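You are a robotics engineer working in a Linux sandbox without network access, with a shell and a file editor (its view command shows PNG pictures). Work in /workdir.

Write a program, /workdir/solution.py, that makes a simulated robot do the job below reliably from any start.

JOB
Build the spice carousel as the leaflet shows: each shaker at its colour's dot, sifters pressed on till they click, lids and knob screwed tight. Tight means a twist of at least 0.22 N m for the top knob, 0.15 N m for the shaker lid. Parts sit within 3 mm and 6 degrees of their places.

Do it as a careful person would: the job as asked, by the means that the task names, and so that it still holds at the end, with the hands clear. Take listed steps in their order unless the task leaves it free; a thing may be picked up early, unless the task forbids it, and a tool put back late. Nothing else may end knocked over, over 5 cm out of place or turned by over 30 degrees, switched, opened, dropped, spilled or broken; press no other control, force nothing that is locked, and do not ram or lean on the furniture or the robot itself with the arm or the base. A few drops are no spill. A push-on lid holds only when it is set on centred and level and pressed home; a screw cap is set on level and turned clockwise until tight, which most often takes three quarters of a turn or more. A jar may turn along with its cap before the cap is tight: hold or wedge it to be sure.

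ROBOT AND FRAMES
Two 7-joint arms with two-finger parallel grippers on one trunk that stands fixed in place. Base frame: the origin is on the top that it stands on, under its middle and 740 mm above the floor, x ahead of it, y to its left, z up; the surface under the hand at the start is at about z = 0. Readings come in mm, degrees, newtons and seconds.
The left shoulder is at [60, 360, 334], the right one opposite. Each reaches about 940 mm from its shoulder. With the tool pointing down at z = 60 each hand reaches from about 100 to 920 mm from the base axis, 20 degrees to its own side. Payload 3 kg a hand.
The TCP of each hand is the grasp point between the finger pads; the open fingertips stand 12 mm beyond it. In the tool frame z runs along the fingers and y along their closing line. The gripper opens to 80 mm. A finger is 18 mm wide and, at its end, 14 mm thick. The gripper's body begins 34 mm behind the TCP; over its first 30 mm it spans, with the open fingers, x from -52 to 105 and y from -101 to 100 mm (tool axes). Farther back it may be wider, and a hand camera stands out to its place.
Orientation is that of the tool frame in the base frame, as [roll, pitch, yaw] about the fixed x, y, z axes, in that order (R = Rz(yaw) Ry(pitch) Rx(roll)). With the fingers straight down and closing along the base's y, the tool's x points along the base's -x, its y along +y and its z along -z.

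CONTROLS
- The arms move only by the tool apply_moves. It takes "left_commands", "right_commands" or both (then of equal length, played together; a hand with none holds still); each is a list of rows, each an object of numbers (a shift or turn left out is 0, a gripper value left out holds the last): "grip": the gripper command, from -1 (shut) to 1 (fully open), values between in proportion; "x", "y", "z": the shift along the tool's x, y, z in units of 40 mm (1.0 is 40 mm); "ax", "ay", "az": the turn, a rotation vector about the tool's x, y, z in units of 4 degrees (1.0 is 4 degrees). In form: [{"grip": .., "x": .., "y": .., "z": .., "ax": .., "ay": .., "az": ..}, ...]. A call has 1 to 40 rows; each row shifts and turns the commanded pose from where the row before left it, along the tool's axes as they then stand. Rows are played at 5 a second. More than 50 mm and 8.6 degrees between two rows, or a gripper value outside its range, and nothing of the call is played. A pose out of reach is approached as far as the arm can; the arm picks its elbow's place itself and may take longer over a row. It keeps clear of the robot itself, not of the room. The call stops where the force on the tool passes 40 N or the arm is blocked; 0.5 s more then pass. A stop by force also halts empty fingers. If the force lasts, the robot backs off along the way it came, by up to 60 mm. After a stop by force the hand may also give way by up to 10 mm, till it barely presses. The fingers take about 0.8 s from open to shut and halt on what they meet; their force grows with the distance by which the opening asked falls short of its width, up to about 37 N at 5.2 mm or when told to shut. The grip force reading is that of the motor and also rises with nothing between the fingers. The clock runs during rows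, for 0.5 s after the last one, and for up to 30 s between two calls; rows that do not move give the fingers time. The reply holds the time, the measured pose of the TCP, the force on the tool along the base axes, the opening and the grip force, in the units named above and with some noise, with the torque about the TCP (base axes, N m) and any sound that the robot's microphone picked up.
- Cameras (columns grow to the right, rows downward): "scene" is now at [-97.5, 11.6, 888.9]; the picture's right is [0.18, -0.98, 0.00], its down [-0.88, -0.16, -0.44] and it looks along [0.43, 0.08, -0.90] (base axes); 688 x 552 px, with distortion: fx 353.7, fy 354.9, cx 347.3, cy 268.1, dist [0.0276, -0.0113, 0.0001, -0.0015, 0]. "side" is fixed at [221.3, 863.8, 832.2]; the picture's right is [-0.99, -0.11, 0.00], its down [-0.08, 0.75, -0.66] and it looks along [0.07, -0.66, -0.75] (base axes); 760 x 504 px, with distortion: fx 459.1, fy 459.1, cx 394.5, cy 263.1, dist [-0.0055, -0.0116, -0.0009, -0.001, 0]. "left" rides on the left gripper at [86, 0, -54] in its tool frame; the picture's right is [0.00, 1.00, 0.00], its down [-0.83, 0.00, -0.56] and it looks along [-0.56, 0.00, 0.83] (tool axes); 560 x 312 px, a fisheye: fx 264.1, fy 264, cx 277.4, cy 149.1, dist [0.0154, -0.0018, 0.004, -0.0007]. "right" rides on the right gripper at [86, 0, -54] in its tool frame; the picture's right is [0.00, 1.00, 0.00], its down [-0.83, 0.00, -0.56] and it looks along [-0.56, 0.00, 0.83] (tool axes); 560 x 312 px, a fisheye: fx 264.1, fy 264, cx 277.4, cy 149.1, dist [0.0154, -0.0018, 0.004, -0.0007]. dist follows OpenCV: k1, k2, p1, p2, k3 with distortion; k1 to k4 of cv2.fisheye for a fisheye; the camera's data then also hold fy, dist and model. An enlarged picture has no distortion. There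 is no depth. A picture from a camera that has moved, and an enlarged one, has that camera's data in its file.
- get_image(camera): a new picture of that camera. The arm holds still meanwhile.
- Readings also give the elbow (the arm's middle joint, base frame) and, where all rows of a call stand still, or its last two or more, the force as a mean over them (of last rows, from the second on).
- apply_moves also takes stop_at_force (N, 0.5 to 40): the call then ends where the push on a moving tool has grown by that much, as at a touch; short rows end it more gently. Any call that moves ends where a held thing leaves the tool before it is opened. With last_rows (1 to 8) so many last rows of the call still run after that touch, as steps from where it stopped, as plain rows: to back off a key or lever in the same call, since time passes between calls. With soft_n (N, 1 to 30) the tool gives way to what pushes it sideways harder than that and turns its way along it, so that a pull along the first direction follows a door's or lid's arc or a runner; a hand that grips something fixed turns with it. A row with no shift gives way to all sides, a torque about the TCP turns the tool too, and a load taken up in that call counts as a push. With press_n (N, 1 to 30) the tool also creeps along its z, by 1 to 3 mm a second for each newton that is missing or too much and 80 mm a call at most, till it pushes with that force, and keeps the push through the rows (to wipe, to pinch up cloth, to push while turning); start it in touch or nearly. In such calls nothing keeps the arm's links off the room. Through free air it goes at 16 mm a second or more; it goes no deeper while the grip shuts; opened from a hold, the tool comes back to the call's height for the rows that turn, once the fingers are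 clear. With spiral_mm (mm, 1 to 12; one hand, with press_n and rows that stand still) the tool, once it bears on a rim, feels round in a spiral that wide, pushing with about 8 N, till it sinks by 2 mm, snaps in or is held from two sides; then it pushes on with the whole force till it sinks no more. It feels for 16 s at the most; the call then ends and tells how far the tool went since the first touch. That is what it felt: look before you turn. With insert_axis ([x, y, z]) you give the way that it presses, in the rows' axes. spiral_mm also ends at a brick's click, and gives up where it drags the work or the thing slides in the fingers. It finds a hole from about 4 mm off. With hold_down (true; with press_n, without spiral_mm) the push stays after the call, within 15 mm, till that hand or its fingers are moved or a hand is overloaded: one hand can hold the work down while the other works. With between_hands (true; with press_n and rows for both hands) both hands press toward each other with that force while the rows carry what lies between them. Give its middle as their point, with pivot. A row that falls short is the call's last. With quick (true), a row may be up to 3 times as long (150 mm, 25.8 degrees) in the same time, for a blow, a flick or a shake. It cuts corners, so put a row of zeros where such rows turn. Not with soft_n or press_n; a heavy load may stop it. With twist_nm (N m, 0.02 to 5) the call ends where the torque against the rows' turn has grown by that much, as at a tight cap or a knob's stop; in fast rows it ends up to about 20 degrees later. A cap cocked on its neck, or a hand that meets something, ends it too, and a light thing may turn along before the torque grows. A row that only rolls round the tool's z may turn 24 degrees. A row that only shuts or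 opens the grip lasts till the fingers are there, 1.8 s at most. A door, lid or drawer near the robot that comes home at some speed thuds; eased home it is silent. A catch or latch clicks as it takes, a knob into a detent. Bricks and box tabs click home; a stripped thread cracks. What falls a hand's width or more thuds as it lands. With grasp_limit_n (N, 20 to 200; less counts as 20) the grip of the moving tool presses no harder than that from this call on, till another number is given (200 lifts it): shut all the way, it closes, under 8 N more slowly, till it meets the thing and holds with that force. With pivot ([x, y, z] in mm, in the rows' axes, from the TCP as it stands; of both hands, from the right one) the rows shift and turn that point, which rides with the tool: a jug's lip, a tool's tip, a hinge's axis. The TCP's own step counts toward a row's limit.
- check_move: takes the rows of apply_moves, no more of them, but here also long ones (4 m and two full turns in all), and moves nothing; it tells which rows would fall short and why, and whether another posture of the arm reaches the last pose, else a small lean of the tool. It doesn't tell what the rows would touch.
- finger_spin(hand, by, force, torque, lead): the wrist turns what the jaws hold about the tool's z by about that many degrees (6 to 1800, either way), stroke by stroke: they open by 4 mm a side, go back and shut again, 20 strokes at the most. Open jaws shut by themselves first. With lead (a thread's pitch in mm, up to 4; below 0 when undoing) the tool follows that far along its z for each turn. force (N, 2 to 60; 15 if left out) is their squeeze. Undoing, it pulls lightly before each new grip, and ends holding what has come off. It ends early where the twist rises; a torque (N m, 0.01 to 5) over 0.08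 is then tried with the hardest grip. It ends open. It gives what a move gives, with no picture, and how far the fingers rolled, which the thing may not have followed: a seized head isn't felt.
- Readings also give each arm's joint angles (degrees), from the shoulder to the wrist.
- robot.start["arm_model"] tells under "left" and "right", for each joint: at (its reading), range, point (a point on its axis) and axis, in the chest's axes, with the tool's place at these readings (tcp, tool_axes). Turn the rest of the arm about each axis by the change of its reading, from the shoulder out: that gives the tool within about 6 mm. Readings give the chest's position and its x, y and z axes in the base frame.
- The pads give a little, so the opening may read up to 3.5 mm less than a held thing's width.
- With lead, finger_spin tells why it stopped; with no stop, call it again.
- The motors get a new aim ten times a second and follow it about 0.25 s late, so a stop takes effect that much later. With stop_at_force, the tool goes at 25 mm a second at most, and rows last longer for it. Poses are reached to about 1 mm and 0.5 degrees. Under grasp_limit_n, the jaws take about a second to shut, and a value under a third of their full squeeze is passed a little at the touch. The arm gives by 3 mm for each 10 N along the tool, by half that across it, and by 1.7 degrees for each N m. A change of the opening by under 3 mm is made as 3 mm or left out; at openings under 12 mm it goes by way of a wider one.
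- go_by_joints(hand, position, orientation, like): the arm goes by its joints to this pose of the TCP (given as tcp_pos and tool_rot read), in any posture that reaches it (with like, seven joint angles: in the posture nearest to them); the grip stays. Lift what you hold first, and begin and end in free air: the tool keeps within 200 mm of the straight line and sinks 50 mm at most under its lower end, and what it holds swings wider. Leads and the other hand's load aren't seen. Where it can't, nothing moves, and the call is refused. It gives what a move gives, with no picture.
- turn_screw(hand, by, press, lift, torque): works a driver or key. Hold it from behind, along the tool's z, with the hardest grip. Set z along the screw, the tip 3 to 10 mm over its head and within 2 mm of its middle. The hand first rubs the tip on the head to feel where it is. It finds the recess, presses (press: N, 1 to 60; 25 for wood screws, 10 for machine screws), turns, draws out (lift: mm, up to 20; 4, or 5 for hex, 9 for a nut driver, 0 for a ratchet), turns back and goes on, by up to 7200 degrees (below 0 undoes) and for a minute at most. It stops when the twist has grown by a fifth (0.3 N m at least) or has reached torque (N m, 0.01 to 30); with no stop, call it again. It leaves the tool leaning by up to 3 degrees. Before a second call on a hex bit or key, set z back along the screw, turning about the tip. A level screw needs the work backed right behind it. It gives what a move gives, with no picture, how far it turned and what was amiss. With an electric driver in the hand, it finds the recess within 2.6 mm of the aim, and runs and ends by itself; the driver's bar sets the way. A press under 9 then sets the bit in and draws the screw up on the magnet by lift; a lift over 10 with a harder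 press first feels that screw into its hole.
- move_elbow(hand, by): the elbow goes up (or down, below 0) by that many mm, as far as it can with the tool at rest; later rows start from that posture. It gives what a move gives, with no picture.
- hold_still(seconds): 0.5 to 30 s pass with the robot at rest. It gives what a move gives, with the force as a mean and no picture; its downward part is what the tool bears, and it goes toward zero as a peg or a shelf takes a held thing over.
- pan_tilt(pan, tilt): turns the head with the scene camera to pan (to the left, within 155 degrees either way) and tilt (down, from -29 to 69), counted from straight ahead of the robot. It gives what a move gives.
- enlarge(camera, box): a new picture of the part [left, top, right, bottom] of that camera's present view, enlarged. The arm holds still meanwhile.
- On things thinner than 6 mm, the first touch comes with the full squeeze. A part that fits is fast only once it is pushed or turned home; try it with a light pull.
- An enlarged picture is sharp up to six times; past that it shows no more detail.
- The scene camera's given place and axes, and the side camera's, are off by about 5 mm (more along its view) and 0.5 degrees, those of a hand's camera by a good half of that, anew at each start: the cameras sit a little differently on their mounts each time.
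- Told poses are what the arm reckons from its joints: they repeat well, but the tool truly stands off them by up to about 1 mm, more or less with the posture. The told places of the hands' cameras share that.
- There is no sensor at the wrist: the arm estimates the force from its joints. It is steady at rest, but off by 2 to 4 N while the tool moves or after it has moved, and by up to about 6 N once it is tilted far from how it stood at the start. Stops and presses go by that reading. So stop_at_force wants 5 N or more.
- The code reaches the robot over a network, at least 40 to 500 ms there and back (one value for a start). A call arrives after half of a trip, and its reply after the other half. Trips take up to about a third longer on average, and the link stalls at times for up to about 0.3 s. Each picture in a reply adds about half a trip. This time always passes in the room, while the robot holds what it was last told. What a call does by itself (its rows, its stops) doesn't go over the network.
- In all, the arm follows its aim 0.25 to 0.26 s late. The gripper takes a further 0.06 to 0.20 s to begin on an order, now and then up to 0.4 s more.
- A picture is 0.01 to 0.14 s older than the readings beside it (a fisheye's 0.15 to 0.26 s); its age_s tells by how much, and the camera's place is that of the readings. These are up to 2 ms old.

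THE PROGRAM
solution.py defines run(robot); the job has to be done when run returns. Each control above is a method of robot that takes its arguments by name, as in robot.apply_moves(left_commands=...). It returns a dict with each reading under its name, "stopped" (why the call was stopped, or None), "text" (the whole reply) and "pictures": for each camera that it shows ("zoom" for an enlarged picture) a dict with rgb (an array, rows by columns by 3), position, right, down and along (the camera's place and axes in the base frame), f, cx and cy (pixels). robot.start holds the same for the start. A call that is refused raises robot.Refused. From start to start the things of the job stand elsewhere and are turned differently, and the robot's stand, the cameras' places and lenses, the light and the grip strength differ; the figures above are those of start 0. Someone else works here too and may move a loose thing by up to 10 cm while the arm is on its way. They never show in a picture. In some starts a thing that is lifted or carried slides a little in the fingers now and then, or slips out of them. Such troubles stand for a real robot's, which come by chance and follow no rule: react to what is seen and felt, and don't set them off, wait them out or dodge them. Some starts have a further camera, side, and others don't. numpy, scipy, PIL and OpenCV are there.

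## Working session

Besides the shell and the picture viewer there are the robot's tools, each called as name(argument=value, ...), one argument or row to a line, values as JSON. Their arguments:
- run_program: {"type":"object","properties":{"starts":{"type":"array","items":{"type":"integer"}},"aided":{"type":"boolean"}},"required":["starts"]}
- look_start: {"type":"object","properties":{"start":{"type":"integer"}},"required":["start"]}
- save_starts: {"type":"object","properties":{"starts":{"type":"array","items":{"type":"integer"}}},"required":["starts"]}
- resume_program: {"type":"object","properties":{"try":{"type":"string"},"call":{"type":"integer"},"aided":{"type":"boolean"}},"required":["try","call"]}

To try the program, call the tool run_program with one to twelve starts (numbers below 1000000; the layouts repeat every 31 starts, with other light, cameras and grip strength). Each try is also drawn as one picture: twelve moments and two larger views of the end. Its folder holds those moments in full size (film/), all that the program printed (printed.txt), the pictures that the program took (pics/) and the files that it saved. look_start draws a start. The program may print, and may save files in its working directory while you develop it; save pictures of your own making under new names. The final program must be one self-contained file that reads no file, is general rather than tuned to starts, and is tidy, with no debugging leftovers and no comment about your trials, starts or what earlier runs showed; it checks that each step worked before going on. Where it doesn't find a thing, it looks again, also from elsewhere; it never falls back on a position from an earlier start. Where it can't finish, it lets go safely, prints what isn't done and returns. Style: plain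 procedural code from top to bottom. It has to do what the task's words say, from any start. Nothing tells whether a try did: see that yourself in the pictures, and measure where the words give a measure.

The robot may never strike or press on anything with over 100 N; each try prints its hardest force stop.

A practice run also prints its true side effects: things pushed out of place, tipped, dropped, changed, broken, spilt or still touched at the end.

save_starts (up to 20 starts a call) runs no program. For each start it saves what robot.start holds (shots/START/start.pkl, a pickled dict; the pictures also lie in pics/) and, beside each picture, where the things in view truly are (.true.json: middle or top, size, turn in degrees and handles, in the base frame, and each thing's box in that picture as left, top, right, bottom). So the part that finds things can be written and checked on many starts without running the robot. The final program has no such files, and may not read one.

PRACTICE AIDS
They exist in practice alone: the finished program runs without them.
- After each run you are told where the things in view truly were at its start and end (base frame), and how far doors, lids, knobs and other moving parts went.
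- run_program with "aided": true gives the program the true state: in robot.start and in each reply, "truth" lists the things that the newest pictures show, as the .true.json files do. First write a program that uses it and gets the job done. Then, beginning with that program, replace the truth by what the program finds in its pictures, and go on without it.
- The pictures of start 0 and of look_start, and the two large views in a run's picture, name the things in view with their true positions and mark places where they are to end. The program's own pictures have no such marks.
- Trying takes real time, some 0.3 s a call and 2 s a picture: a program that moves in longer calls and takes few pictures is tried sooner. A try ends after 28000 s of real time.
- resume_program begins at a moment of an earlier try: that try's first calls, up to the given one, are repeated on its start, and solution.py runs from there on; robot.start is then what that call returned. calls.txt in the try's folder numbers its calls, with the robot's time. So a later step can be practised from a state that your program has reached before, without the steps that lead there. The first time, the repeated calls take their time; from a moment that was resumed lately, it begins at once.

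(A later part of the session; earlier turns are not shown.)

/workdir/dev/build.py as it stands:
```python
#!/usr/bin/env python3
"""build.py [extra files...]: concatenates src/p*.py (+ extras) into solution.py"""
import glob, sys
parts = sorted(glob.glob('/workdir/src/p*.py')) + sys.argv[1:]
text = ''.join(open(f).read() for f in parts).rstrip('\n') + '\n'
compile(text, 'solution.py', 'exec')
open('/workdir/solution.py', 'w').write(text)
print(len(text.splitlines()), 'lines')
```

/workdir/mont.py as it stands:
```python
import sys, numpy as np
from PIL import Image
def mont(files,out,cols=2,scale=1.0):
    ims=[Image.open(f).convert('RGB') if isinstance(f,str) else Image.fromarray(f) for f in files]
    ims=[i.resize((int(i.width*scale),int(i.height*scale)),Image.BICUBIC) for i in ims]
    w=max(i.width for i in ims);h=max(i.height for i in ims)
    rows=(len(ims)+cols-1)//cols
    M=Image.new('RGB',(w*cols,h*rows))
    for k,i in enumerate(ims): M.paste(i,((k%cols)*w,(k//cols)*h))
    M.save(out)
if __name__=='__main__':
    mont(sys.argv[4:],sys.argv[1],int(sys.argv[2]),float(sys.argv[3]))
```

```bash
cd /workdir; for r in 053_start24 053_start25; do grep -E 'plan_carry -> ring|put_down|take ' runs/$r/log.txt | grep -A6 ring | cut -c1-170 | head -14; echo; done; grep -h -B3 '!!.*finds no way' runs/0[345]*/log.txt | grep -E "plan_carry|put_down" | cut -c14-130 | sort | uniq | head -50
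```

```text
 413.5 c201   plan_carry -> ring [204.8 292.7   0.9] ('right', '(204.8 292.7 16.2 h-30.0 l25.0)', '(380.3 179.9 14.3 y0.0 t0.0)')
 413.5 c201  take right ring
 439.6 c216   plan_carry -> ring [204.9 292.7   0.9] ('right', '(204.9 292.7 16.2 h10.0 l25.0)', '(380.4 180.0 14.3 y0.0 t0.0)')
 439.6 c216  take right ring
 460.8 c227   plan_carry -> ring [204.7 292.7   1. ] ('right', '(204.7 292.7 16.2 h-70.0 l25.0)', '(380.5 179.8 14.3 y0.0 t0.0)')
 460.8 c227  take right ring
 485.3 c242   plan_carry -> ring [204.9 292.8   0.9] None
 485.3 c242    plan_carry -> ring [204.9 292.8   0.9] ('left', '(210.4 292.8 16.5 h180.0 l-45.0)', '(480.0 580.0 0.0 y0.0 t0.0)')
 485.3 c242    take left ring
 514.0 c252    take -> (210.3 293.1 16.0 h180.1 l-45.1) F[-2.6, 3.8, -0.5] M[-0.27, 0.2, 0.64] gap 48.4
 516.2 c253    put_down left [480. 580.]
 541.2 c265   plan_carry -> ring [480.9 580.    0.9] ('left', '(480.9 580.0 13.5 h210.0 l-0.0)', '(380.4 180.1 14.3 y0.0 t0.0)')
 541.2 c265  take left ring
 556.0 c271  take -> (480.2 580.5 13.4 h210.1 l-0.3) F[-0.6, 0.2, -0.3] M[0.06, -0.1, 0.01] gap 49.0

 600.4 c275   plan_carry -> ring [292.  349.9   0.7] ('right', '(292.0 349.9 15.0 h150.0 l-12.0)', '(359.6 119.4 14.3 y0.0 t0.0)')
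 600.4 c275  take right ring
 627.8 c291   plan_carry -> ring [291.9 350.    0.7] ('right', '(291.9 350.0 15.0 h-40.0 l12.0)', '(359.6 119.6 14.3 y0.0 t0.0)')
 627.8 c291  take right ring
 654.9 c306   plan_carry -> ring [292.  349.8   0.7] ('right', '(292.0 349.8 15.0 h0.0 l12.0)', '(360.4 119.0 14.3 y0.0 t0.0)')
 654.9 c306  take right ring
 680.1 c319   plan_carry -> ring [292.  349.9   0.7] ('left', '(292.0 349.9 16.2 h180.0 l-25.0)', '(360.4 119.1 14.3 y0.0 t0.0)')
 680.1 c319  take left ring
 691.6 c325  take -> (291.8 350.8 16.5 h180.1 l-25.1) F[0.6, 0.0, -1.9] M[0.07, 0.19, 0.19] gap 50.4
 726.6 c346  take left rack
 742.1 c353  take -> (391.8 657.4 58.0 h225.2 l0.0) F[0.9, -0.6, -0.3] M[0.01, -0.05, 0.03] gap 29.7
 794.9 c382    take left sleeve
 817.5 c388    take -> (213.7 430.6 54.0 h20.1 l45.1) F[0.1, 1.3, -0.3] M[-0.22, 0.04, 0.14] gap 25.5
 843.5 c404    take left sleeve

 plan_carry -> foot [296.3 277.7   1.4] ('right', '(296.3 277.7 128.0 h-50.0 l-0.0)', '(380.0 -60.0 0.0 y0.0 t0.0)')
 plan_carry -> foot [296.4 277.5   1.4] ('right', '(296.4 277.5 128.0 h-50.0 l-0.0)', '(380.0 -60.0 0.0 y0.0 t0.0)')
 plan_carry -> ring [200.8 262.4   0.5] ('right', '(200.8 262.4 16.2 h-30.0 l25.0)', '(358.8 139.6 14.3 y0.0 t0.0)')
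 plan_carry -> ring [201.7 261.7   0.4] ('right', '(201.7 261.7 16.2 h-30.0 l25.0)', '(359.0 139.0 14.3 y0.0 t0.0)')
 plan_carry -> ring [204.6 361.3   0.3] ('right', '(204.6 361.3 16.2 h0.0 l25.0)', '(459.0 -100.8 14.3 y0.0 t0.0)')
 plan_carry -> ring [204.7 292.7   1. ] ('right', '(204.7 292.7 16.2 h-70.0 l25.0)', '(380.5 179.8 14.3 y0.0 t0.0)')
 plan_carry -> ring [204.8 292.7   0.9] ('right', '(204.8 292.7 16.2 h-30.0 l25.0)', '(380.3 179.9 14.3 y0.0 t0.0)')
 plan_carry -> ring [204.9 292.7   0.9] ('right', '(204.9 292.7 16.2 h10.0 l25.0)', '(380.4 180.0 14.3 y0.0 t0.0)')
 plan_carry -> ring [205.  362.4   0.5] ('right', '(205.0 362.4 16.2 h0.0 l25.0)', '(340.2 119.0 14.3 y0.0 t0.0)')
 plan_carry -> ring [291.9 350.    0.7] ('right', '(291.9 350.0 15.0 h-40.0 l12.0)', '(359.6 119.6 14.3 y0.0 t0.0)')
 plan_carry -> ring [292.  349.8   0.7] ('right', '(292.0 349.8 15.0 h0.0 l12.0)', '(360.4 119.0 14.3 y0.0 t0.0)')
 plan_carry -> ring [292.  349.9   0.7] ('right', '(292.0 349.9 15.0 h150.0 l-12.0)', '(359.6 119.4 14.3 y0.0 t0.0)')
 plan_carry -> sifter [  92.9 -233.5    0.1] ('left', '(93.6 -229.6 16.5 h80.0 l33.0)', '(260.0 -180.0 0.0 y0.0 t0.0)
 plan_carry -> sifter [157.8 286.8   0.2] None
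 plan_carry -> sifter [157.9 286.3   0.2] None
 plan_carry -> sleeve [280.5 316.5   0.4] ('right', '(280.5 316.5 54.0 h0.0 l12.0)', '(360.2 120.1 85.3 y-6.1 t0.0)')
 plan_carry -> sleeve [280.7 316.5   0.3] ('right', '(280.7 316.5 54.0 h-40.0 l12.0)', '(361.0 120.0 85.3 y-6.0 t0.0)
 plan_carry -> sleeve [280.7 316.7  -0. ] ('right', '(280.7 316.7 54.0 h0.0 l12.0)', '(358.7 118.9 85.3 y12.8 t0.0)')
 plan_carry -> sleeve [280.8 316.7  -0. ] ('right', '(280.8 316.7 54.0 h-40.0 l12.0)', '(358.4 119.7 85.3 y13.0 t0.0)
 put_down right [320. 320.]
```

```bash
cd /workdir; python3 dev/build.py; awk 'length>121{print FILENAME": "FNR}' solution.py; md5sum solution.py
```

```text
2127 lines
076186f1b72f6b73d13efdc5ef77c244  solution.py
```

run_program(
  starts=[26,27,28,29],
)

```text
start 26: the program ran to its end; ended at 2188 s after 1168 calls; force stops 0; side effects: none; picture: runs/054_start26/film.png
truly, at the start (base frame, mm): carousel foot middle [441.0, 126.0, 79.0], turned 66.0 degrees; glide ring middle [290.0, 152.0, 5.0], turned 65.0 degrees; jar rack middle [271.0, 480.0, 31.0], turned -11.0 degrees; handle sleeve middle [218.0, 92.0, 30.0], turned -4.0 degrees; cumin shaker middle [378.0, -252.0, 42.0], turned -29.0 degrees; chilli shaker middle [426.0, -10.0, 42.0], turned -158.0 degrees; garlic shaker middle [496.0, -374.0, 42.0], turned -178.0 degrees; oregano shaker middle [458.0, -78.0, 42.0], turned 8.0 degrees; paprika shaker middle [375.0, -172.0, 42.0], turned -51.0 degrees; top knob middle [352.0, 300.0, 12.0], turned 113.0 degrees; sifter middle [131.0, 76.0, 5.0], turned -71.0 degrees; shaker lid middle [297.0, 73.0, 12.0], turned -111.0 degrees; sifter middle [226.0, -42.0, 5.0], turned -136.0 degrees; shaker lid middle [373.0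, -84.0, 12.0], turned -108.0 degrees; sifter middle [184.0, -135.0, 5.0], turned 163.0 degrees; shaker lid middle [265.0, -160.0, 12.0], turned 21.0 degrees
truly, at the end (base frame, mm): carousel foot middle [380.0, 81.0, 79.0], turned 65.0 degrees; glide ring middle [380.0, 80.0, 18.0], turned 75.0 degrees; jar rack middle [379.0, 81.0, 54.0], turned 176.0 degrees; handle sleeve middle [380.0, 80.0, 115.0], turned 11.0 degrees; cumin shaker middle [383.0, 147.0, 70.0], turned -4.0 degrees; chilli shaker middle [318.0, 105.0, 70.0], turned 157.0 degrees; garlic shaker middle [336.0, 30.0, 70.0], turned -131.0 degrees; oregano shaker middle [415.0, 25.0, 70.0], turned 121.0 degrees; paprika shaker middle [443.0, 97.0, 70.0], turned 13.0 degrees; top knob middle [380.0, 81.0, 157.0], turned -74.0 degrees; sifter middle [415.0, 25.0, 110.0], turned 90.0 degrees; shaker lid middle [443.0, 97.0, 105.0], turned -68.0 degrees; sifter middle [443.0, 97.0, 110.0], turned 2.0 degrees; shaker lid middle [415.0, 25.0, 106.0], turned 154.0 degrees; sifter middle [383.0, 147.0, 110.0], turned 170.0 degrees; shaker lid middle [383.0, 147.0, 105.0], turned -124.0 degrees
537 s: the ring has slipped out of the fingers
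911 s: the shaker has slipped out of the fingers

start 27: the program ran to its end; ended at 2467 s after 1304 calls; force stops 0; side effects: none; picture: runs/054_start27/film.png
truly, at the start (base frame, mm): carousel foot middle [321.0, 145.0, 79.0], turned -95.0 degrees; glide ring middle [214.0, 357.0, 5.0], turned 76.0 degrees; jar rack middle [151.0, 575.0, 31.0], turned 100.0 degrees; handle sleeve middle [445.0, 237.0, 30.0], turned 64.0 degrees; cumin shaker middle [470.0, -215.0, 42.0], turned -18.0 degrees; chilli shaker middle [450.0, 55.0, 42.0], turned 116.0 degrees; garlic shaker middle [417.0, -292.0, 42.0], turned -48.0 degrees; oregano shaker middle [369.0, 25.0, 42.0], turned -102.0 degrees; paprika shaker middle [507.0, -93.0, 42.0], turned 31.0 degrees; top knob middle [323.0, 341.0, 12.0], turned 113.0 degrees; sifter middle [89.0, 157.0, 5.0], turned -79.0 degrees; shaker lid middle [177.0, 135.0, 12.0], turned 72.0 degrees; sifter middle [279.0, -43.0, 5.0], turned -107.0 degrees; shaker lid middle [290.0, 22.0, 12.0], turned -15.0 degrees; sifter middle [132.0, 17.0, 5.0], turned 149.0 degrees; shaker lid middle [382.0, -55.0, 12.0], turned -82.0 degrees
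truly, at the end (base frame, mm): carousel foot middle [341.0, 122.0, 79.0], turned -98.0 degrees; glide ring middle [342.0, 122.0, 18.0], turned 99.0 degrees; jar rack middle [342.0, 122.0, 54.0], turned -30.0 degrees; handle sleeve middle [341.0, 121.0, 115.0], turned 88.0 degrees; cumin shaker middle [308.0, 65.0, 70.0], turned 59.0 degrees; chilli shaker middle [386.0, 72.0, 70.0], turned -140.0 degrees; garlic shaker middle [403.0, 148.0, 70.0], turned 23.0 degrees; oregano shaker middle [336.0, 186.0, 70.0], turned 6.0 degrees; paprika shaker middle [278.0, 135.0, 70.0], turned -14.0 degrees; top knob middle [341.0, 122.0, 157.0], turned -123.0 degrees; sifter middle [308.0, 65.0, 110.0], turned -59.0 degrees; shaker lid middle [403.0, 148.0, 105.0], turned -76.0 degrees; sifter middle [336.0, 186.0, 110.0], turned 32.0 degrees; shaker lid middle [308.0, 65.0, 106.0], turned -25.0 degrees; sifter middle [403.0, 148.0, 110.0], turned 111.0 degrees; shaker lid middle [386.0, 72.0, 105.0], turned -152.0 degrees
702 s: the right arm finds no way
1254 s: the shaker is no longer where it was

start 28: the program ran to its end; ended at 2118 s after 1093 calls; force stops 0; side effects: none; picture: runs/054_start28/film.png
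truly, at the start (base frame, mm): carousel foot middle [175.0, 204.0, 79.0], turned -166.0 degrees; glide ring middle [181.0, 387.0, 5.0], turned 79.0 degrees; jar rack middle [350.0, 568.0, 31.0], turned 87.0 degrees; handle sleeve middle [311.0, 336.0, 30.0], turned -132.0 degrees; cumin shaker middle [523.0, -161.0, 42.0], turned -120.0 degrees; chilli shaker middle [441.0, -11.0, 42.0], turned 126.0 degrees; garlic shaker middle [518.0, -285.0, 42.0], turned -35.0 degrees; oregano shaker middle [408.0, -85.0, 42.0], turned 171.0 degrees; paprika shaker middle [420.0, -161.0, 42.0], turned 24.0 degrees; top knob middle [372.0, 203.0, 12.0], turned 91.0 degrees; sifter middle [106.0, 11.0, 5.0], turned 82.0 degrees; shaker lid middle [223.0, 66.0, 12.0], turned -115.0 degrees; sifter middle [118.0, -68.0, 5.0], turned 81.0 degrees; shaker lid middle [310.0, -14.0, 12.0], turned -98.0 degrees; sifter middle [180.0, -222.0, 5.0], turned -102.0 degrees; shaker lid middle [321.0, -104.0, 12.0], turned -108.0 degrees
truly, at the end (base frame, mm): carousel foot middle [381.0, 163.0, 79.0], turned -162.0 degrees; glide ring middle [381.0, 163.0, 18.0], turned 148.0 degrees; jar rack middle [381.0, 163.0, 54.0], turned 178.0 degrees; handle sleeve middle [381.0, 162.0, 115.0], turned -114.0 degrees; cumin shaker middle [384.0, 229.0, 70.0], turned 89.0 degrees; chilli shaker middle [320.0, 185.0, 70.0], turned 70.0 degrees; garlic shaker middle [341.0, 110.0, 70.0], turned 52.0 degrees; oregano shaker middle [419.0, 107.0, 70.0], turned -146.0 degrees; paprika shaker middle [444.0, 181.0, 70.0], turned -166.0 degrees; top knob middle [381.0, 163.0, 157.0], turned -82.0 degrees; sifter middle [320.0, 185.0, 110.0], turned 171.0 degrees; shaker lid middle [419.0, 107.0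, 106.0], turned -174.0 degrees; sifter middle [444.0, 181.0, 110.0], turned 95.0 degrees; shaker lid middle [444.0, 181.0, 106.0], turned -83.0 degrees; sifter middle [384.0, 229.0, 110.0], turned -84.0 degrees; shaker lid middle [384.0, 229.0, 106.0], turned 71.0 degrees
462 s: the rack is no longer where it was

start 29: the program ran to its end; ended at 2282 s after 1224 calls; force stops 0; side effects: none; picture: runs/054_start29/film.png
truly, at the start (base frame, mm): carousel foot middle [285.0, 250.0, 79.0], turned 9.0 degrees; glide ring middle [146.0, 128.0, 5.0], turned -100.0 degrees; jar rack middle [341.0, 505.0, 31.0], turned 86.0 degrees; handle sleeve middle [228.0, 96.0, 30.0], turned -141.0 degrees; cumin shaker middle [537.0, -93.0, 42.0], turned 107.0 degrees; chilli shaker middle [410.0, 157.0, 42.0], turned 21.0 degrees; garlic shaker middle [504.0, -197.0, 42.0], turned 124.0 degrees; oregano shaker middle [435.0, 58.0, 42.0], turned -128.0 degrees; paprika shaker middle [453.0, -24.0, 42.0], turned -99.0 degrees; top knob middle [410.0, 261.0, 12.0], turned 60.0 degrees; sifter middle [71.0, 58.0, 5.0], turned -159.0 degrees; shaker lid middle [321.0, 91.0, 12.0], turned -31.0 degrees; sifter middle [262.0, -2.0, 5.0], turned -174.0 degrees; shaker lid middle [350.0, 11.0, 12.0], turned 130.0 degrees; sifter middle [96.0, -11.0, 5.0], turned -146.0 degrees; shaker lid middle [228.0, -132.0, 12.0], turned -93.0 degrees
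truly, at the end (base frame, mm): carousel foot middle [380.0, 180.0, 79.0], turned 10.0 degrees; glide ring middle [381.0, 179.0, 18.0], turned -101.0 degrees; jar rack middle [380.0, 179.0, 54.0], turned 108.0 degrees; handle sleeve middle [381.0, 180.0, 115.0], turned -124.0 degrees; cumin shaker middle [443.0, 201.0, 70.0], turned -73.0 degrees; chilli shaker middle [380.0, 245.0, 70.0], turned -91.0 degrees; garlic shaker middle [317.0, 200.0, 70.0], turned 71.0 degrees; oregano shaker middle [342.0, 126.0, 70.0], turned -36.0 degrees; paprika shaker middle [420.0, 126.0, 70.0], turned 125.0 degrees; top knob middle [380.0, 180.0, 157.0], turned -130.0 degrees; sifter middle [443.0, 201.0, 110.0], turned 172.0 degrees; shaker lid middle [317.0, 200.0, 105.0], turned -170.0 degrees; sifter middle [420.0, 126.0, 110.0], turned -48.0 degrees; shaker lid middle [342.0, 126.0, 106.0], turned -165.0 degrees; sifter middle [380.0, 245.0, 110.0], turned -129.0 degrees; shaker lid middle [443.0, 201.0, 106.0], turned 43.0 degrees
```

```bash
cd /workdir; cat > /tmp/ends.py <<'E'
import sys, glob, os, cv2, numpy as np
sys.path.insert(0,'/workdir')
from mont import mont
ims=[]
for d in sys.argv[1:]:
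    fs=sorted(glob.glob('/workdir/runs/%s/pics/*_zoom.png'%d), key=lambda f:int(os.path.basename(f).split('_')[0]))
    film=cv2.imread('/workdir/runs/%s/film.png'%d)[...,::-1]
    im=np.ascontiguousarray(film[600:1000,70:570]); im=cv2.resize(im[60:300,100:400],None,fx=2,fy=2,interpolation=cv2.INTER_CUBIC)
    cv2.putText(im,d,(5,25),0,0.8,(255,255,255),2); ims.append(im)
mont(ims,'/workdir/v/a.png',2,1)
E
ls runs/054_start26/film | tail -4; python3 - <<'E'
import cv2,glob
for f in sorted(glob.glob('/workdir/runs/054_start26/film/*.png'))[-3:]: print(f, cv2.imread(f).shape)
E
```

```text
08_1112s.png
09_1445s.png
10_1784s.png
11_2188s.png
/workdir/runs/054_start26/film/09_1445s.png (400, 640, 3)
/workdir/runs/054_start26/film/10_1784s.png (400, 640, 3)
/workdir/runs/054_start26/film/11_2188s.png (400, 640, 3)
```

```bash
cd /workdir; python3 /tmp/ends.py 054_start26 054_start27 054_start28 054_start29
```

```text
(no output)
```

View /workdir/v/a.png

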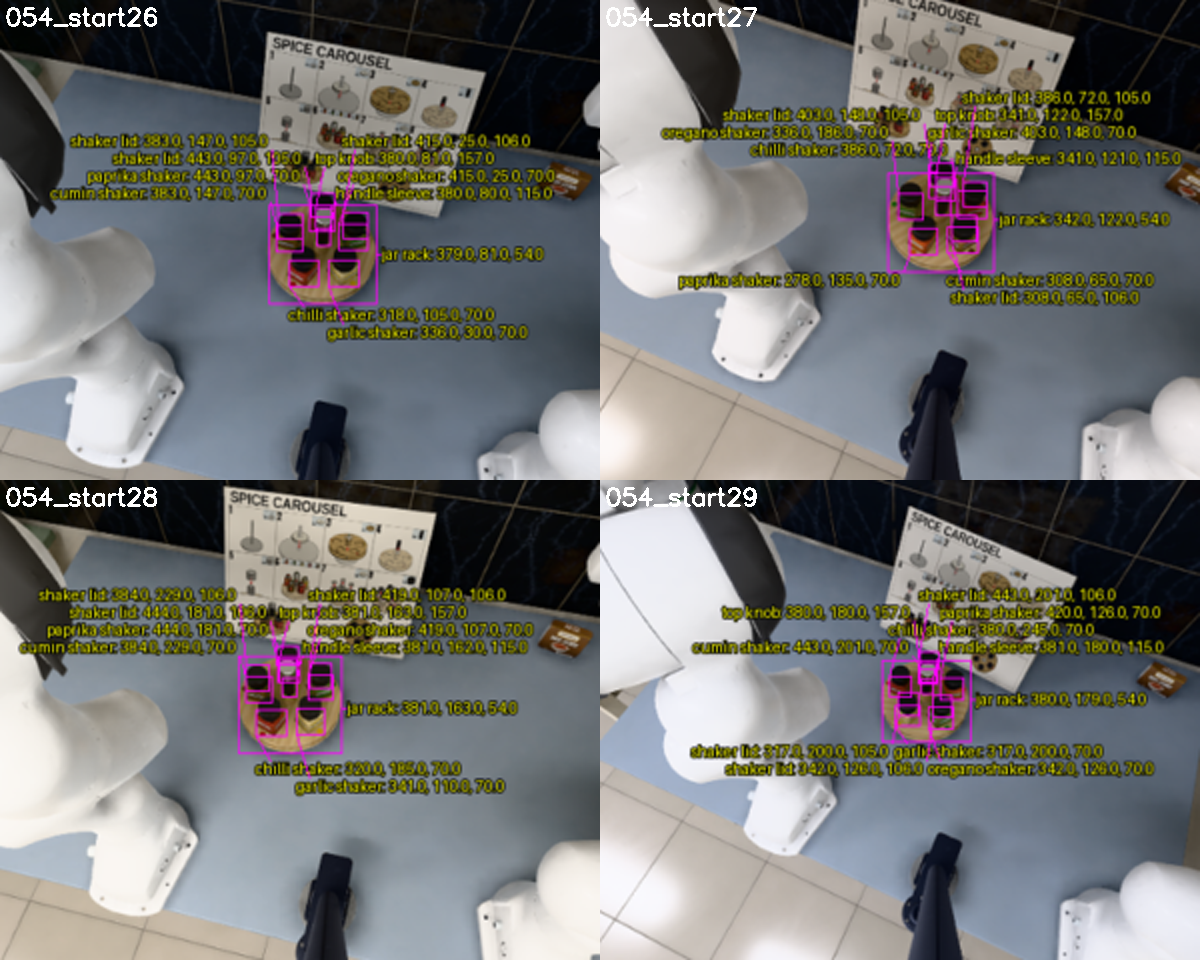

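run_program(
  starts=[30,206,173,172],
)

```text
start 30: the program ran to its end; ended at 2500 s after 1330 calls; force stops 0; side effects: none; picture: runs/055_start30/film.png
truly, at the start (base frame, mm): carousel foot middle [250.0, 215.0, 79.0], turned -65.0 degrees; glide ring middle [64.0, 183.0, 5.0], turned 107.0 degrees; jar rack middle [159.0, 575.0, 31.0], turned 144.0 degrees; handle sleeve middle [95.0, 82.0, 30.0], turned 65.0 degrees; cumin shaker middle [368.0, -198.0, 42.0], turned -19.0 degrees; chilli shaker middle [433.0, 43.0, 42.0], turned 31.0 degrees; garlic shaker middle [469.0, -175.0, 42.0], turned -40.0 degrees; oregano shaker middle [491.0, -68.0, 42.0], turned 178.0 degrees; paprika shaker middle [397.0, -80.0, 42.0], turned -176.0 degrees; top knob middle [463.0, 150.0, 12.0], turned 113.0 degrees; sifter middle [299.0, 93.0, 5.0], turned -164.0 degrees; shaker lid middle [271.0, 31.0, 12.0], turned -88.0 degrees; sifter middle [217.0, -26.0, 5.0], turned 174.0 degrees; shaker lid middle [178.0, 62.0, 12.0], turned -98.0 degrees; sifter middle [184.0, -105.0, 5.0], turned -125.0 degrees; shaker lid middle [318.0, -102.0, 12.0], turned -88.0 degrees
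truly, at the end (base frame, mm): carousel foot middle [340.0, 102.0, 79.0], turned -67.0 degrees; glide ring middle [339.0, 102.0, 18.0], turned 102.0 degrees; jar rack middle [340.0, 102.0, 54.0], turned 41.0 degrees; handle sleeve middle [340.0, 102.0, 115.0], turned 78.0 degrees; cumin shaker middle [384.0, 52.0, 70.0], turned -51.0 degrees; chilli shaker middle [401.0, 128.0, 70.0], turned -159.0 degrees; garlic shaker middle [334.0, 168.0, 70.0], turned -176.0 degrees; oregano shaker middle [275.0, 117.0, 70.0], turned 165.0 degrees; paprika shaker middle [307.0, 45.0, 70.0], turned -123.0 degrees; top knob middle [340.0, 102.0, 157.0], turned -127.0 degrees; sifter middle [307.0, 45.0, 110.0], turned -139.0 degrees; shaker lid middle [275.0, 117.0, 105.0], turned -12.0 degrees; sifter middle [275.0, 117.0, 110.0], turned -150.0 degrees; shaker lid middle [307.0, 45.0, 106.0], turned -32.0 degrees; sifter middle [384.0, 52.0, 110.0], turned -154.0 degrees; shaker lid middle [334.0, 168.0, 105.0], turned -43.0 degrees
834 s: the right arm finds no way
866 s: the right arm finds no way

start 206: the program ran to its end; ended at 2084 s after 1189 calls; force stops 0; side effects: none; picture: runs/055_start206/film.png
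truly, at the start (base frame, mm): carousel foot middle [297.0, 278.0, 79.0], turned -97.0 degrees; glide ring middle [203.0, 422.0, 5.0], turned -98.0 degrees; jar rack middle [452.0, 616.0, 31.0], turned 82.0 degrees; handle sleeve middle [400.0, 339.0, 30.0], turned 97.0 degrees; cumin shaker middle [480.0, -138.0, 42.0], turned 9.0 degrees; chilli shaker middle [448.0, 234.0, 42.0], turned 82.0 degrees; garlic shaker middle [451.0, -217.0, 42.0], turned -77.0 degrees; oregano shaker middle [380.0, 110.0, 42.0], turned -117.0 degrees; paprika shaker middle [468.0, 36.0, 42.0], turned -122.0 degrees; top knob middle [469.0, 407.0, 12.0], turned -173.0 degrees; sifter middle [159.0, 286.0, 5.0], turned -15.0 degrees; shaker lid middle [280.0, 160.0, 12.0], turned -55.0 degrees; sifter middle [72.0, 129.0, 5.0], turned -132.0 degrees; shaker lid middle [475.0, 112.0, 12.0], turned 143.0 degrees; sifter middle [254.0, -130.0, 5.0], turned -27.0 degrees; shaker lid middle [297.0, 35.0, 12.0], turned 159.0 degrees
truly, at the end (base frame, mm): carousel foot middle [419.0, -79.0, 79.0], turned -97.0 degrees; glide ring middle [419.0, -80.0, 18.0], turned -109.0 degrees; jar rack middle [419.0, -79.0, 54.0], turned -41.0 degrees; handle sleeve middle [419.0, -79.0, 115.0], turned 108.0 degrees; cumin shaker middle [375.0, -128.0, 70.0], turned 47.0 degrees; chilli shaker middle [454.0, -136.0, 70.0], turned 120.0 degrees; garlic shaker middle [483.0, -65.0, 70.0], turned 101.0 degrees; oregano shaker middle [427.0, -12.0, 70.0], turned 84.0 degrees; paprika shaker middle [359.0, -52.0, 70.0], turned -114.0 degrees; top knob middle [419.0, -79.0, 157.0], turned -168.0 degrees; sifter middle [375.0, -128.0, 110.0], turned -136.0 degrees; shaker lid middle [375.0, -128.0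, 105.0], turned 152.0 degrees; sifter middle [454.0, -136.0, 110.0], turned -13.0 degrees; shaker lid middle [483.0, -65.0, 106.0], turned 174.0 degrees; sifter middle [359.0, -52.0, 110.0], turned -71.0 degrees; shaker lid middle [427.0, -12.0, 106.0], turned -46.0 degrees
308 s: the fingers have missed the shaker
1198 s: the right arm finds no way

start 173: the program ran to its end; ended at 2394 s after 1269 calls; force stops 0; side effects: none; picture: runs/055_start173/film.png
truly, at the start (base frame, mm): carousel foot middle [260.0, 114.0, 79.0], turned -124.0 degrees; glide ring middle [12.0, 98.0, 5.0], turned 101.0 degrees; jar rack middle [320.0, 469.0, 31.0], turned 163.0 degrees; handle sleeve middle [448.0, 218.0, 30.0], turned 15.0 degrees; cumin shaker middle [474.0, -318.0, 42.0], turned -86.0 degrees; chilli shaker middle [374.0, -36.0, 42.0], turned -116.0 degrees; garlic shaker middle [341.0, -388.0, 42.0], turned -2.0 degrees; oregano shaker middle [408.0, -109.0, 42.0], turned 161.0 degrees; paprika shaker middle [394.0, -214.0, 42.0], turned -14.0 degrees; top knob middle [333.0, 261.0, 12.0], turned -99.0 degrees; sifter middle [143.0, -80.0, 5.0], turned 91.0 degrees; shaker lid middle [282.0, -15.0, 12.0], turned -88.0 degrees; sifter middle [26.0, -112.0, 5.0], turned 22.0 degrees; shaker lid middle [267.0, -110.0, 12.0], turned -133.0 degrees; sifter middle [156.0, -154.0, 5.0], turned 86.0 degrees; shaker lid middle [322.0, -206.0, 12.0], turned -90.0 degrees
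truly, at the end (base frame, mm): carousel foot middle [341.0, 100.0, 79.0], turned -125.0 degrees; glide ring middle [341.0, 100.0, 18.0], turned 150.0 degrees; jar rack middle [341.0, 100.0, 54.0], turned 40.0 degrees; handle sleeve middle [341.0, 100.0, 115.0], turned 38.0 degrees; cumin shaker middle [383.0, 50.0, 70.0], turned 38.0 degrees; chilli shaker middle [401.0, 124.0, 70.0], turned 111.0 degrees; garlic shaker middle [337.0, 165.0, 70.0], turned 94.0 degrees; oregano shaker middle [276.0, 116.0, 70.0], turned 166.0 degrees; paprika shaker middle [305.0, 44.0, 70.0], turned -32.0 degrees; top knob middle [341.0, 100.0, 157.0], turned 57.0 degrees; sifter middle [305.0, 44.0, 110.0], turned -7.0 degrees; shaker lid middle [401.0, 124.0, 105.0], turned 172.0 degrees; sifter middle [276.0, 116.0, 110.0], turned -152.0 degrees; shaker lid middle [383.0, 50.0, 106.0], turned -69.0 degrees; sifter middle [401.0, 124.0, 110.0], turned 25.0 degrees; shaker lid middle [305.0, 44.0, 106.0], turned -2.0 degrees
933 s: the shaker has slipped out of the fingers
1496 s: no clear way for the left hand

start 172: the program ran to its end; ended at 2675 s after 1368 calls; force stops 0; side effects: none; picture: runs/055_start172/film.png
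truly, at the start (base frame, mm): carousel foot middle [387.0, 280.0, 79.0], turned 40.0 degrees; glide ring middle [203.0, 262.0, 5.0], turned 47.0 degrees; jar rack middle [422.0, 632.0, 31.0], turned 173.0 degrees; handle sleeve middle [256.0, 188.0, 30.0], turned 162.0 degrees; cumin shaker middle [424.0, -144.0, 42.0], turned -79.0 degrees; chilli shaker middle [415.0, 139.0, 42.0], turned -180.0 degrees; garlic shaker middle [498.0, -144.0, 42.0], turned 49.0 degrees; oregano shaker middle [475.0, 45.0, 42.0], turned -106.0 degrees; paprika shaker middle [551.0, -19.0, 42.0], turned 94.0 degrees; top knob middle [398.0, 461.0, 12.0], turned 106.0 degrees; sifter middle [280.0, -8.0, 5.0], turned 146.0 degrees; shaker lid middle [310.0, 79.0, 12.0], turned 65.0 degrees; sifter middle [95.0, 98.0, 5.0], turned 23.0 degrees; shaker lid middle [369.0, 4.0, 12.0], turned -103.0 degrees; sifter middle [162.0, 26.0, 5.0], turned -162.0 degrees; shaker lid middle [382.0, -66.0, 12.0], turned -100.0 degrees
truly, at the end (base frame, mm): carousel foot middle [361.0, 140.0, 79.0], turned 39.0 degrees; glide ring middle [361.0, 140.0, 18.0], turned 35.0 degrees; jar rack middle [361.0, 139.0, 54.0], turned -39.0 degrees; handle sleeve middle [361.0, 139.0, 115.0], turned 108.0 degrees; cumin shaker middle [320.0, 87.0, 70.0], turned -130.0 degrees; chilli shaker middle [397.0, 84.0, 70.0], turned -58.0 degrees; garlic shaker middle [425.0, 156.0, 70.0], turned -167.0 degrees; oregano shaker middle [365.0, 204.0, 70.0], turned 175.0 degrees; paprika shaker middle [299.0, 163.0, 70.0], turned -111.0 degrees; top knob middle [361.0, 140.0, 157.0], turned 109.0 degrees; sifter middle [299.0, 163.0, 110.0], turned 167.0 degrees; shaker lid middle [397.0, 84.0, 106.0], turned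 69.0 degrees; sifter middle [365.0, 204.0, 110.0], turned 7.0 degrees; shaker lid middle [299.0, 163.0, 106.0], turned -152.0 degrees; sifter middle [397.0, 84.0, 110.0], turned -162.0 degrees; shaker lid middle [425.0, 156.0, 106.0], turned 7.0 degrees
800 s: the right arm finds no way
1244 s: the shaker has slipped out of the fingers
```

```bash
cd /workdir; md5sum solution.py; python3 /tmp/ends.py 055_start30 055_start206 055_start173 055_start172
```

```text
076186f1b72f6b73d13efdc5ef77c244  solution.py
```

View /workdir/v/a.png

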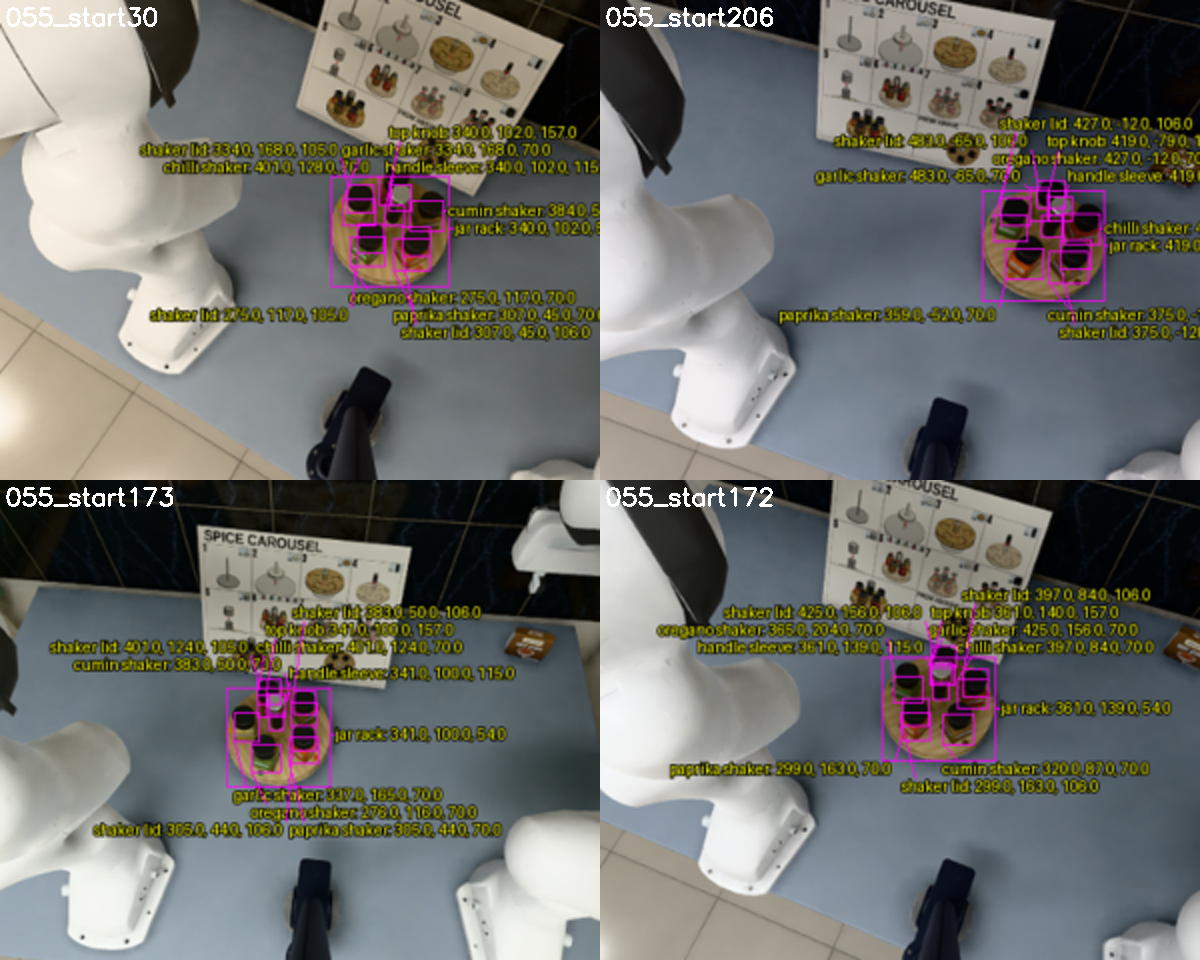

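run_program(
  starts=[3105,4042,5273,7331],
)

```text
start 3105: the program ran to its end; ended at 2482 s after 1282 calls; force stops 0; side effects: none; picture: runs/056_start3105/film.png
truly, at the start (base frame, mm): carousel foot middle [226.0, 217.0, 79.0], turned -34.0 degrees; glide ring middle [449.0, 303.0, 5.0], turned -94.0 degrees; jar rack middle [208.0, 580.0, 31.0], turned 40.0 degrees; handle sleeve middle [354.0, 178.0, 30.0], turned -62.0 degrees; cumin shaker middle [493.0, -175.0, 42.0], turned -105.0 degrees; chilli shaker middle [392.0, 106.0, 42.0], turned -170.0 degrees; garlic shaker middle [442.0, -301.0, 42.0], turned 162.0 degrees; oregano shaker middle [430.0, 18.0, 42.0], turned 125.0 degrees; paprika shaker middle [429.0, -99.0, 42.0], turned 63.0 degrees; top knob middle [361.0, 389.0, 12.0], turned -87.0 degrees; sifter middle [174.0, 84.0, 5.0], turned 148.0 degrees; shaker lid middle [300.0, 43.0, 12.0], turned 30.0 degrees; sifter middle [123.0, 8.0, 5.0], turned -74.0 degrees; shaker lid middle [352.0, -59.0, 12.0], turned 81.0 degrees; sifter middle [274.0, -115.0, 5.0], turned -111.0 degrees; shaker lid middle [287.0, -45.0, 12.0], turned -91.0 degrees
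truly, at the end (base frame, mm): carousel foot middle [340.0, 119.0, 79.0], turned -35.0 degrees; glide ring middle [341.0, 120.0, 18.0], turned -94.0 degrees; jar rack middle [340.0, 119.0, 54.0], turned -104.0 degrees; handle sleeve middle [340.0, 119.0, 115.0], turned -40.0 degrees; cumin shaker middle [276.0, 135.0, 70.0], turned -105.0 degrees; chilli shaker middle [305.0, 63.0, 70.0], turned 147.0 degrees; garlic shaker middle [383.0, 68.0, 70.0], turned -141.0 degrees; oregano shaker middle [401.0, 144.0, 70.0], turned -69.0 degrees; paprika shaker middle [334.0, 184.0, 70.0], turned -87.0 degrees; top knob middle [340.0, 119.0, 157.0], turned -71.0 degrees; sifter middle [334.0, 184.0, 110.0], turned 11.0 degrees; shaker lid middle [383.0, 68.0, 106.0], turned -101.0 degrees; sifter middle [305.0, 63.0, 110.0], turned 43.0 degrees; shaker lid middle [276.0, 135.0, 105.0], turned -23.0 degrees; sifter middle [401.0, 144.0, 110.0], turned -162.0 degrees; shaker lid middle [401.0, 144.0, 106.0], turned -111.0 degrees
905 s: the fingers have missed the knob

start 4042: the program ran to its end; ended at 2331 s after 1235 calls; force stops 0; side effects: none; picture: runs/056_start4042/film.png
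truly, at the start (base frame, mm): carousel foot middle [401.0, 236.0, 79.0], turned 8.0 degrees; glide ring middle [276.0, 224.0, 5.0], turned 67.0 degrees; jar rack middle [413.0, 622.0, 31.0], turned 179.0 degrees; handle sleeve middle [258.0, 516.0, 30.0], turned 171.0 degrees; cumin shaker middle [396.0, -184.0, 42.0], turned 178.0 degrees; chilli shaker middle [393.0, 113.0, 42.0], turned 112.0 degrees; garlic shaker middle [507.0, -267.0, 42.0], turned -146.0 degrees; oregano shaker middle [384.0, 34.0, 42.0], turned -52.0 degrees; paprika shaker middle [498.0, -14.0, 42.0], turned -83.0 degrees; top knob middle [415.0, 370.0, 12.0], turned 115.0 degrees; sifter middle [113.0, 28.0, 5.0], turned 150.0 degrees; shaker lid middle [268.0, 114.0, 12.0], turned 139.0 degrees; sifter middle [183.0, 118.0, 5.0], turned -167.0 degrees; shaker lid middle [283.0, 31.0, 12.0], turned -91.0 degrees; sifter middle [264.0, -70.0, 5.0], turned -106.0 degrees; shaker lid middle [331.0, -63.0, 12.0], turned 175.0 degrees
truly, at the end (base frame, mm): carousel foot middle [340.0, 100.0, 79.0], turned 7.0 degrees; glide ring middle [340.0, 99.0, 18.0], turned 66.0 degrees; jar rack middle [340.0, 100.0, 54.0], turned 41.0 degrees; handle sleeve middle [340.0, 99.0, 115.0], turned -166.0 degrees; cumin shaker middle [384.0, 50.0, 70.0], turned -141.0 degrees; chilli shaker middle [399.0, 126.0, 70.0], turned -69.0 degrees; garlic shaker middle [334.0, 165.0, 70.0], turned 94.0 degrees; oregano shaker middle [276.0, 113.0, 70.0], turned -104.0 degrees; paprika shaker middle [306.0, 44.0, 70.0], turned -32.0 degrees; top knob middle [340.0, 100.0, 157.0], turned 129.0 degrees; sifter middle [384.0, 50.0, 110.0], turned -171.0 degrees; shaker lid middle [384.0, 50.0, 106.0], turned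 0.0 degrees; sifter middle [276.0, 113.0, 110.0], turned 130.0 degrees; shaker lid middle [276.0, 113.0, 105.0], turned 125.0 degrees; sifter middle [306.0, 44.0, 110.0], turned -60.0 degrees; shaker lid middle [306.0, 44.0, 105.0], turned 12.0 degrees
213 s: the shaker is no longer where it was
391 s: the right arm finds no way
722 s: the right arm finds no way

start 5273: the program ran to its end; ended at 1841 s after 1115 calls; force stops 0; side effects: none; picture: runs/056_start5273/film.png
truly, at the start (base frame, mm): carousel foot middle [356.0, 148.0, 79.0], turned 8.0 degrees; glide ring middle [161.0, 94.0, 5.0], turned -179.0 degrees; jar rack middle [256.0, 505.0, 31.0], turned 12.0 degrees; handle sleeve middle [227.0, 278.0, 30.0], turned 148.0 degrees; cumin shaker middle [488.0, -306.0, 42.0], turned 169.0 degrees; chilli shaker middle [460.0, -15.0, 42.0], turned -90.0 degrees; garlic shaker middle [441.0, -487.0, 42.0], turned 116.0 degrees; oregano shaker middle [476.0, -91.0, 42.0], turned -65.0 degrees; paprika shaker middle [520.0, -181.0, 42.0], turned -104.0 degrees; top knob middle [384.0, 263.0, 12.0], turned 154.0 degrees; sifter middle [249.0, -67.0, 5.0], turned -86.0 degrees; shaker lid middle [317.0, -30.0, 12.0], turned -121.0 degrees; sifter middle [116.0, -12.0, 5.0], turned -148.0 degrees; shaker lid middle [404.0, -162.0, 12.0], turned -97.0 degrees; sifter middle [163.0, -216.0, 5.0], turned 172.0 degrees; shaker lid middle [327.0, -109.0, 12.0], turned -126.0 degrees
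truly, at the end (base frame, mm): carousel foot middle [355.0, 149.0, 79.0], turned 8.0 degrees; glide ring middle [356.0, 149.0, 18.0], turned -178.0 degrees; jar rack middle [356.0, 149.0, 54.0], turned 37.0 degrees; handle sleeve middle [356.0, 149.0, 115.0], turned 108.0 degrees; cumin shaker middle [395.0, 97.0, 70.0], turned -54.0 degrees; chilli shaker middle [418.0, 171.0, 70.0], turned 108.0 degrees; garlic shaker middle [355.0, 215.0, 70.0], turned -179.0 degrees; oregano shaker middle [292.0, 169.0, 70.0], turned -108.0 degrees; paprika shaker middle [318.0, 95.0, 70.0], turned -35.0 degrees; top knob middle [355.0, 149.0, 157.0], turned 55.0 degrees; sifter middle [418.0, 171.0, 110.0], turned -98.0 degrees; shaker lid middle [418.0, 171.0, 105.0], turned -112.0 degrees; sifter middle [318.0, 95.0, 110.0], turned 136.0 degrees; shaker lid middle [318.0, 95.0, 106.0], turned 124.0 degrees; sifter middle [395.0, 97.0, 110.0], turned 109.0 degrees; shaker lid middle [395.0, 97.0, 106.0], turned -70.0 degrees

start 7331: the program ran to its end; ended at 2105 s after 1157 calls; force stops 0; side effects: none; picture: runs/056_start7331/film.png
truly, at the start (base frame, mm): carousel foot middle [237.0, 226.0, 79.0], turned -166.0 degrees; glide ring middle [357.0, 365.0, 5.0], turned 51.0 degrees; jar rack middle [395.0, 640.0, 31.0], turned -100.0 degrees; handle sleeve middle [114.0, 159.0, 30.0], turned 7.0 degrees; cumin shaker middle [464.0, -138.0, 42.0], turned -106.0 degrees; chilli shaker middle [454.0, 132.0, 42.0], turned -32.0 degrees; garlic shaker middle [299.0, -306.0, 42.0], turned 177.0 degrees; oregano shaker middle [478.0, 20.0, 42.0], turned 174.0 degrees; paprika shaker middle [538.0, -63.0, 42.0], turned 47.0 degrees; top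 knob middle [393.0, 234.0, 12.0], turned -19.0 degrees; sifter middle [221.0, 97.0, 5.0], turned -108.0 degrees; shaker lid middle [350.0, 88.0, 12.0], turned 100.0 degrees; sifter middle [158.0, 53.0, 5.0], turned -24.0 degrees; shaker lid middle [321.0, 23.0, 12.0], turned -98.0 degrees; sifter middle [212.0, -13.0, 5.0], turned 89.0 degrees; shaker lid middle [357.0, -69.0, 12.0], turned -96.0 degrees
truly, at the end (base frame, mm): carousel foot middle [401.0, 181.0, 79.0], turned -169.0 degrees; glide ring middle [401.0, 181.0, 18.0], turned 48.0 degrees; jar rack middle [401.0, 181.0, 54.0], turned 171.0 degrees; handle sleeve middle [400.0, 181.0, 115.0], turned 15.0 degrees; cumin shaker middle [411.0, 247.0, 70.0], turned 80.0 degrees; chilli shaker middle [342.0, 212.0, 70.0], turned -26.0 degrees; garlic shaker middle [355.0, 135.0, 70.0], turned 45.0 degrees; oregano shaker middle [431.0, 123.0, 70.0], turned -154.0 degrees; paprika shaker middle [466.0, 191.0, 70.0], turned -81.0 degrees; top knob middle [401.0, 181.0, 157.0], turned 171.0 degrees; sifter middle [431.0, 123.0, 110.0], turned -102.0 degrees; shaker lid middle [411.0, 247.0, 105.0], turned 110.0 degrees; sifter middle [466.0, 191.0, 110.0], turned -76.0 degrees; shaker lid middle [466.0, 191.0, 106.0], turned -138.0 degrees; sifter middle [342.0, 212.0, 110.0], turned -27.0 degrees; shaker lid middle [431.0, 123.0, 106.0], turned -142.0 degrees
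507 s: the rack is no longer where it was
1374 s: the left arm finds no way
```

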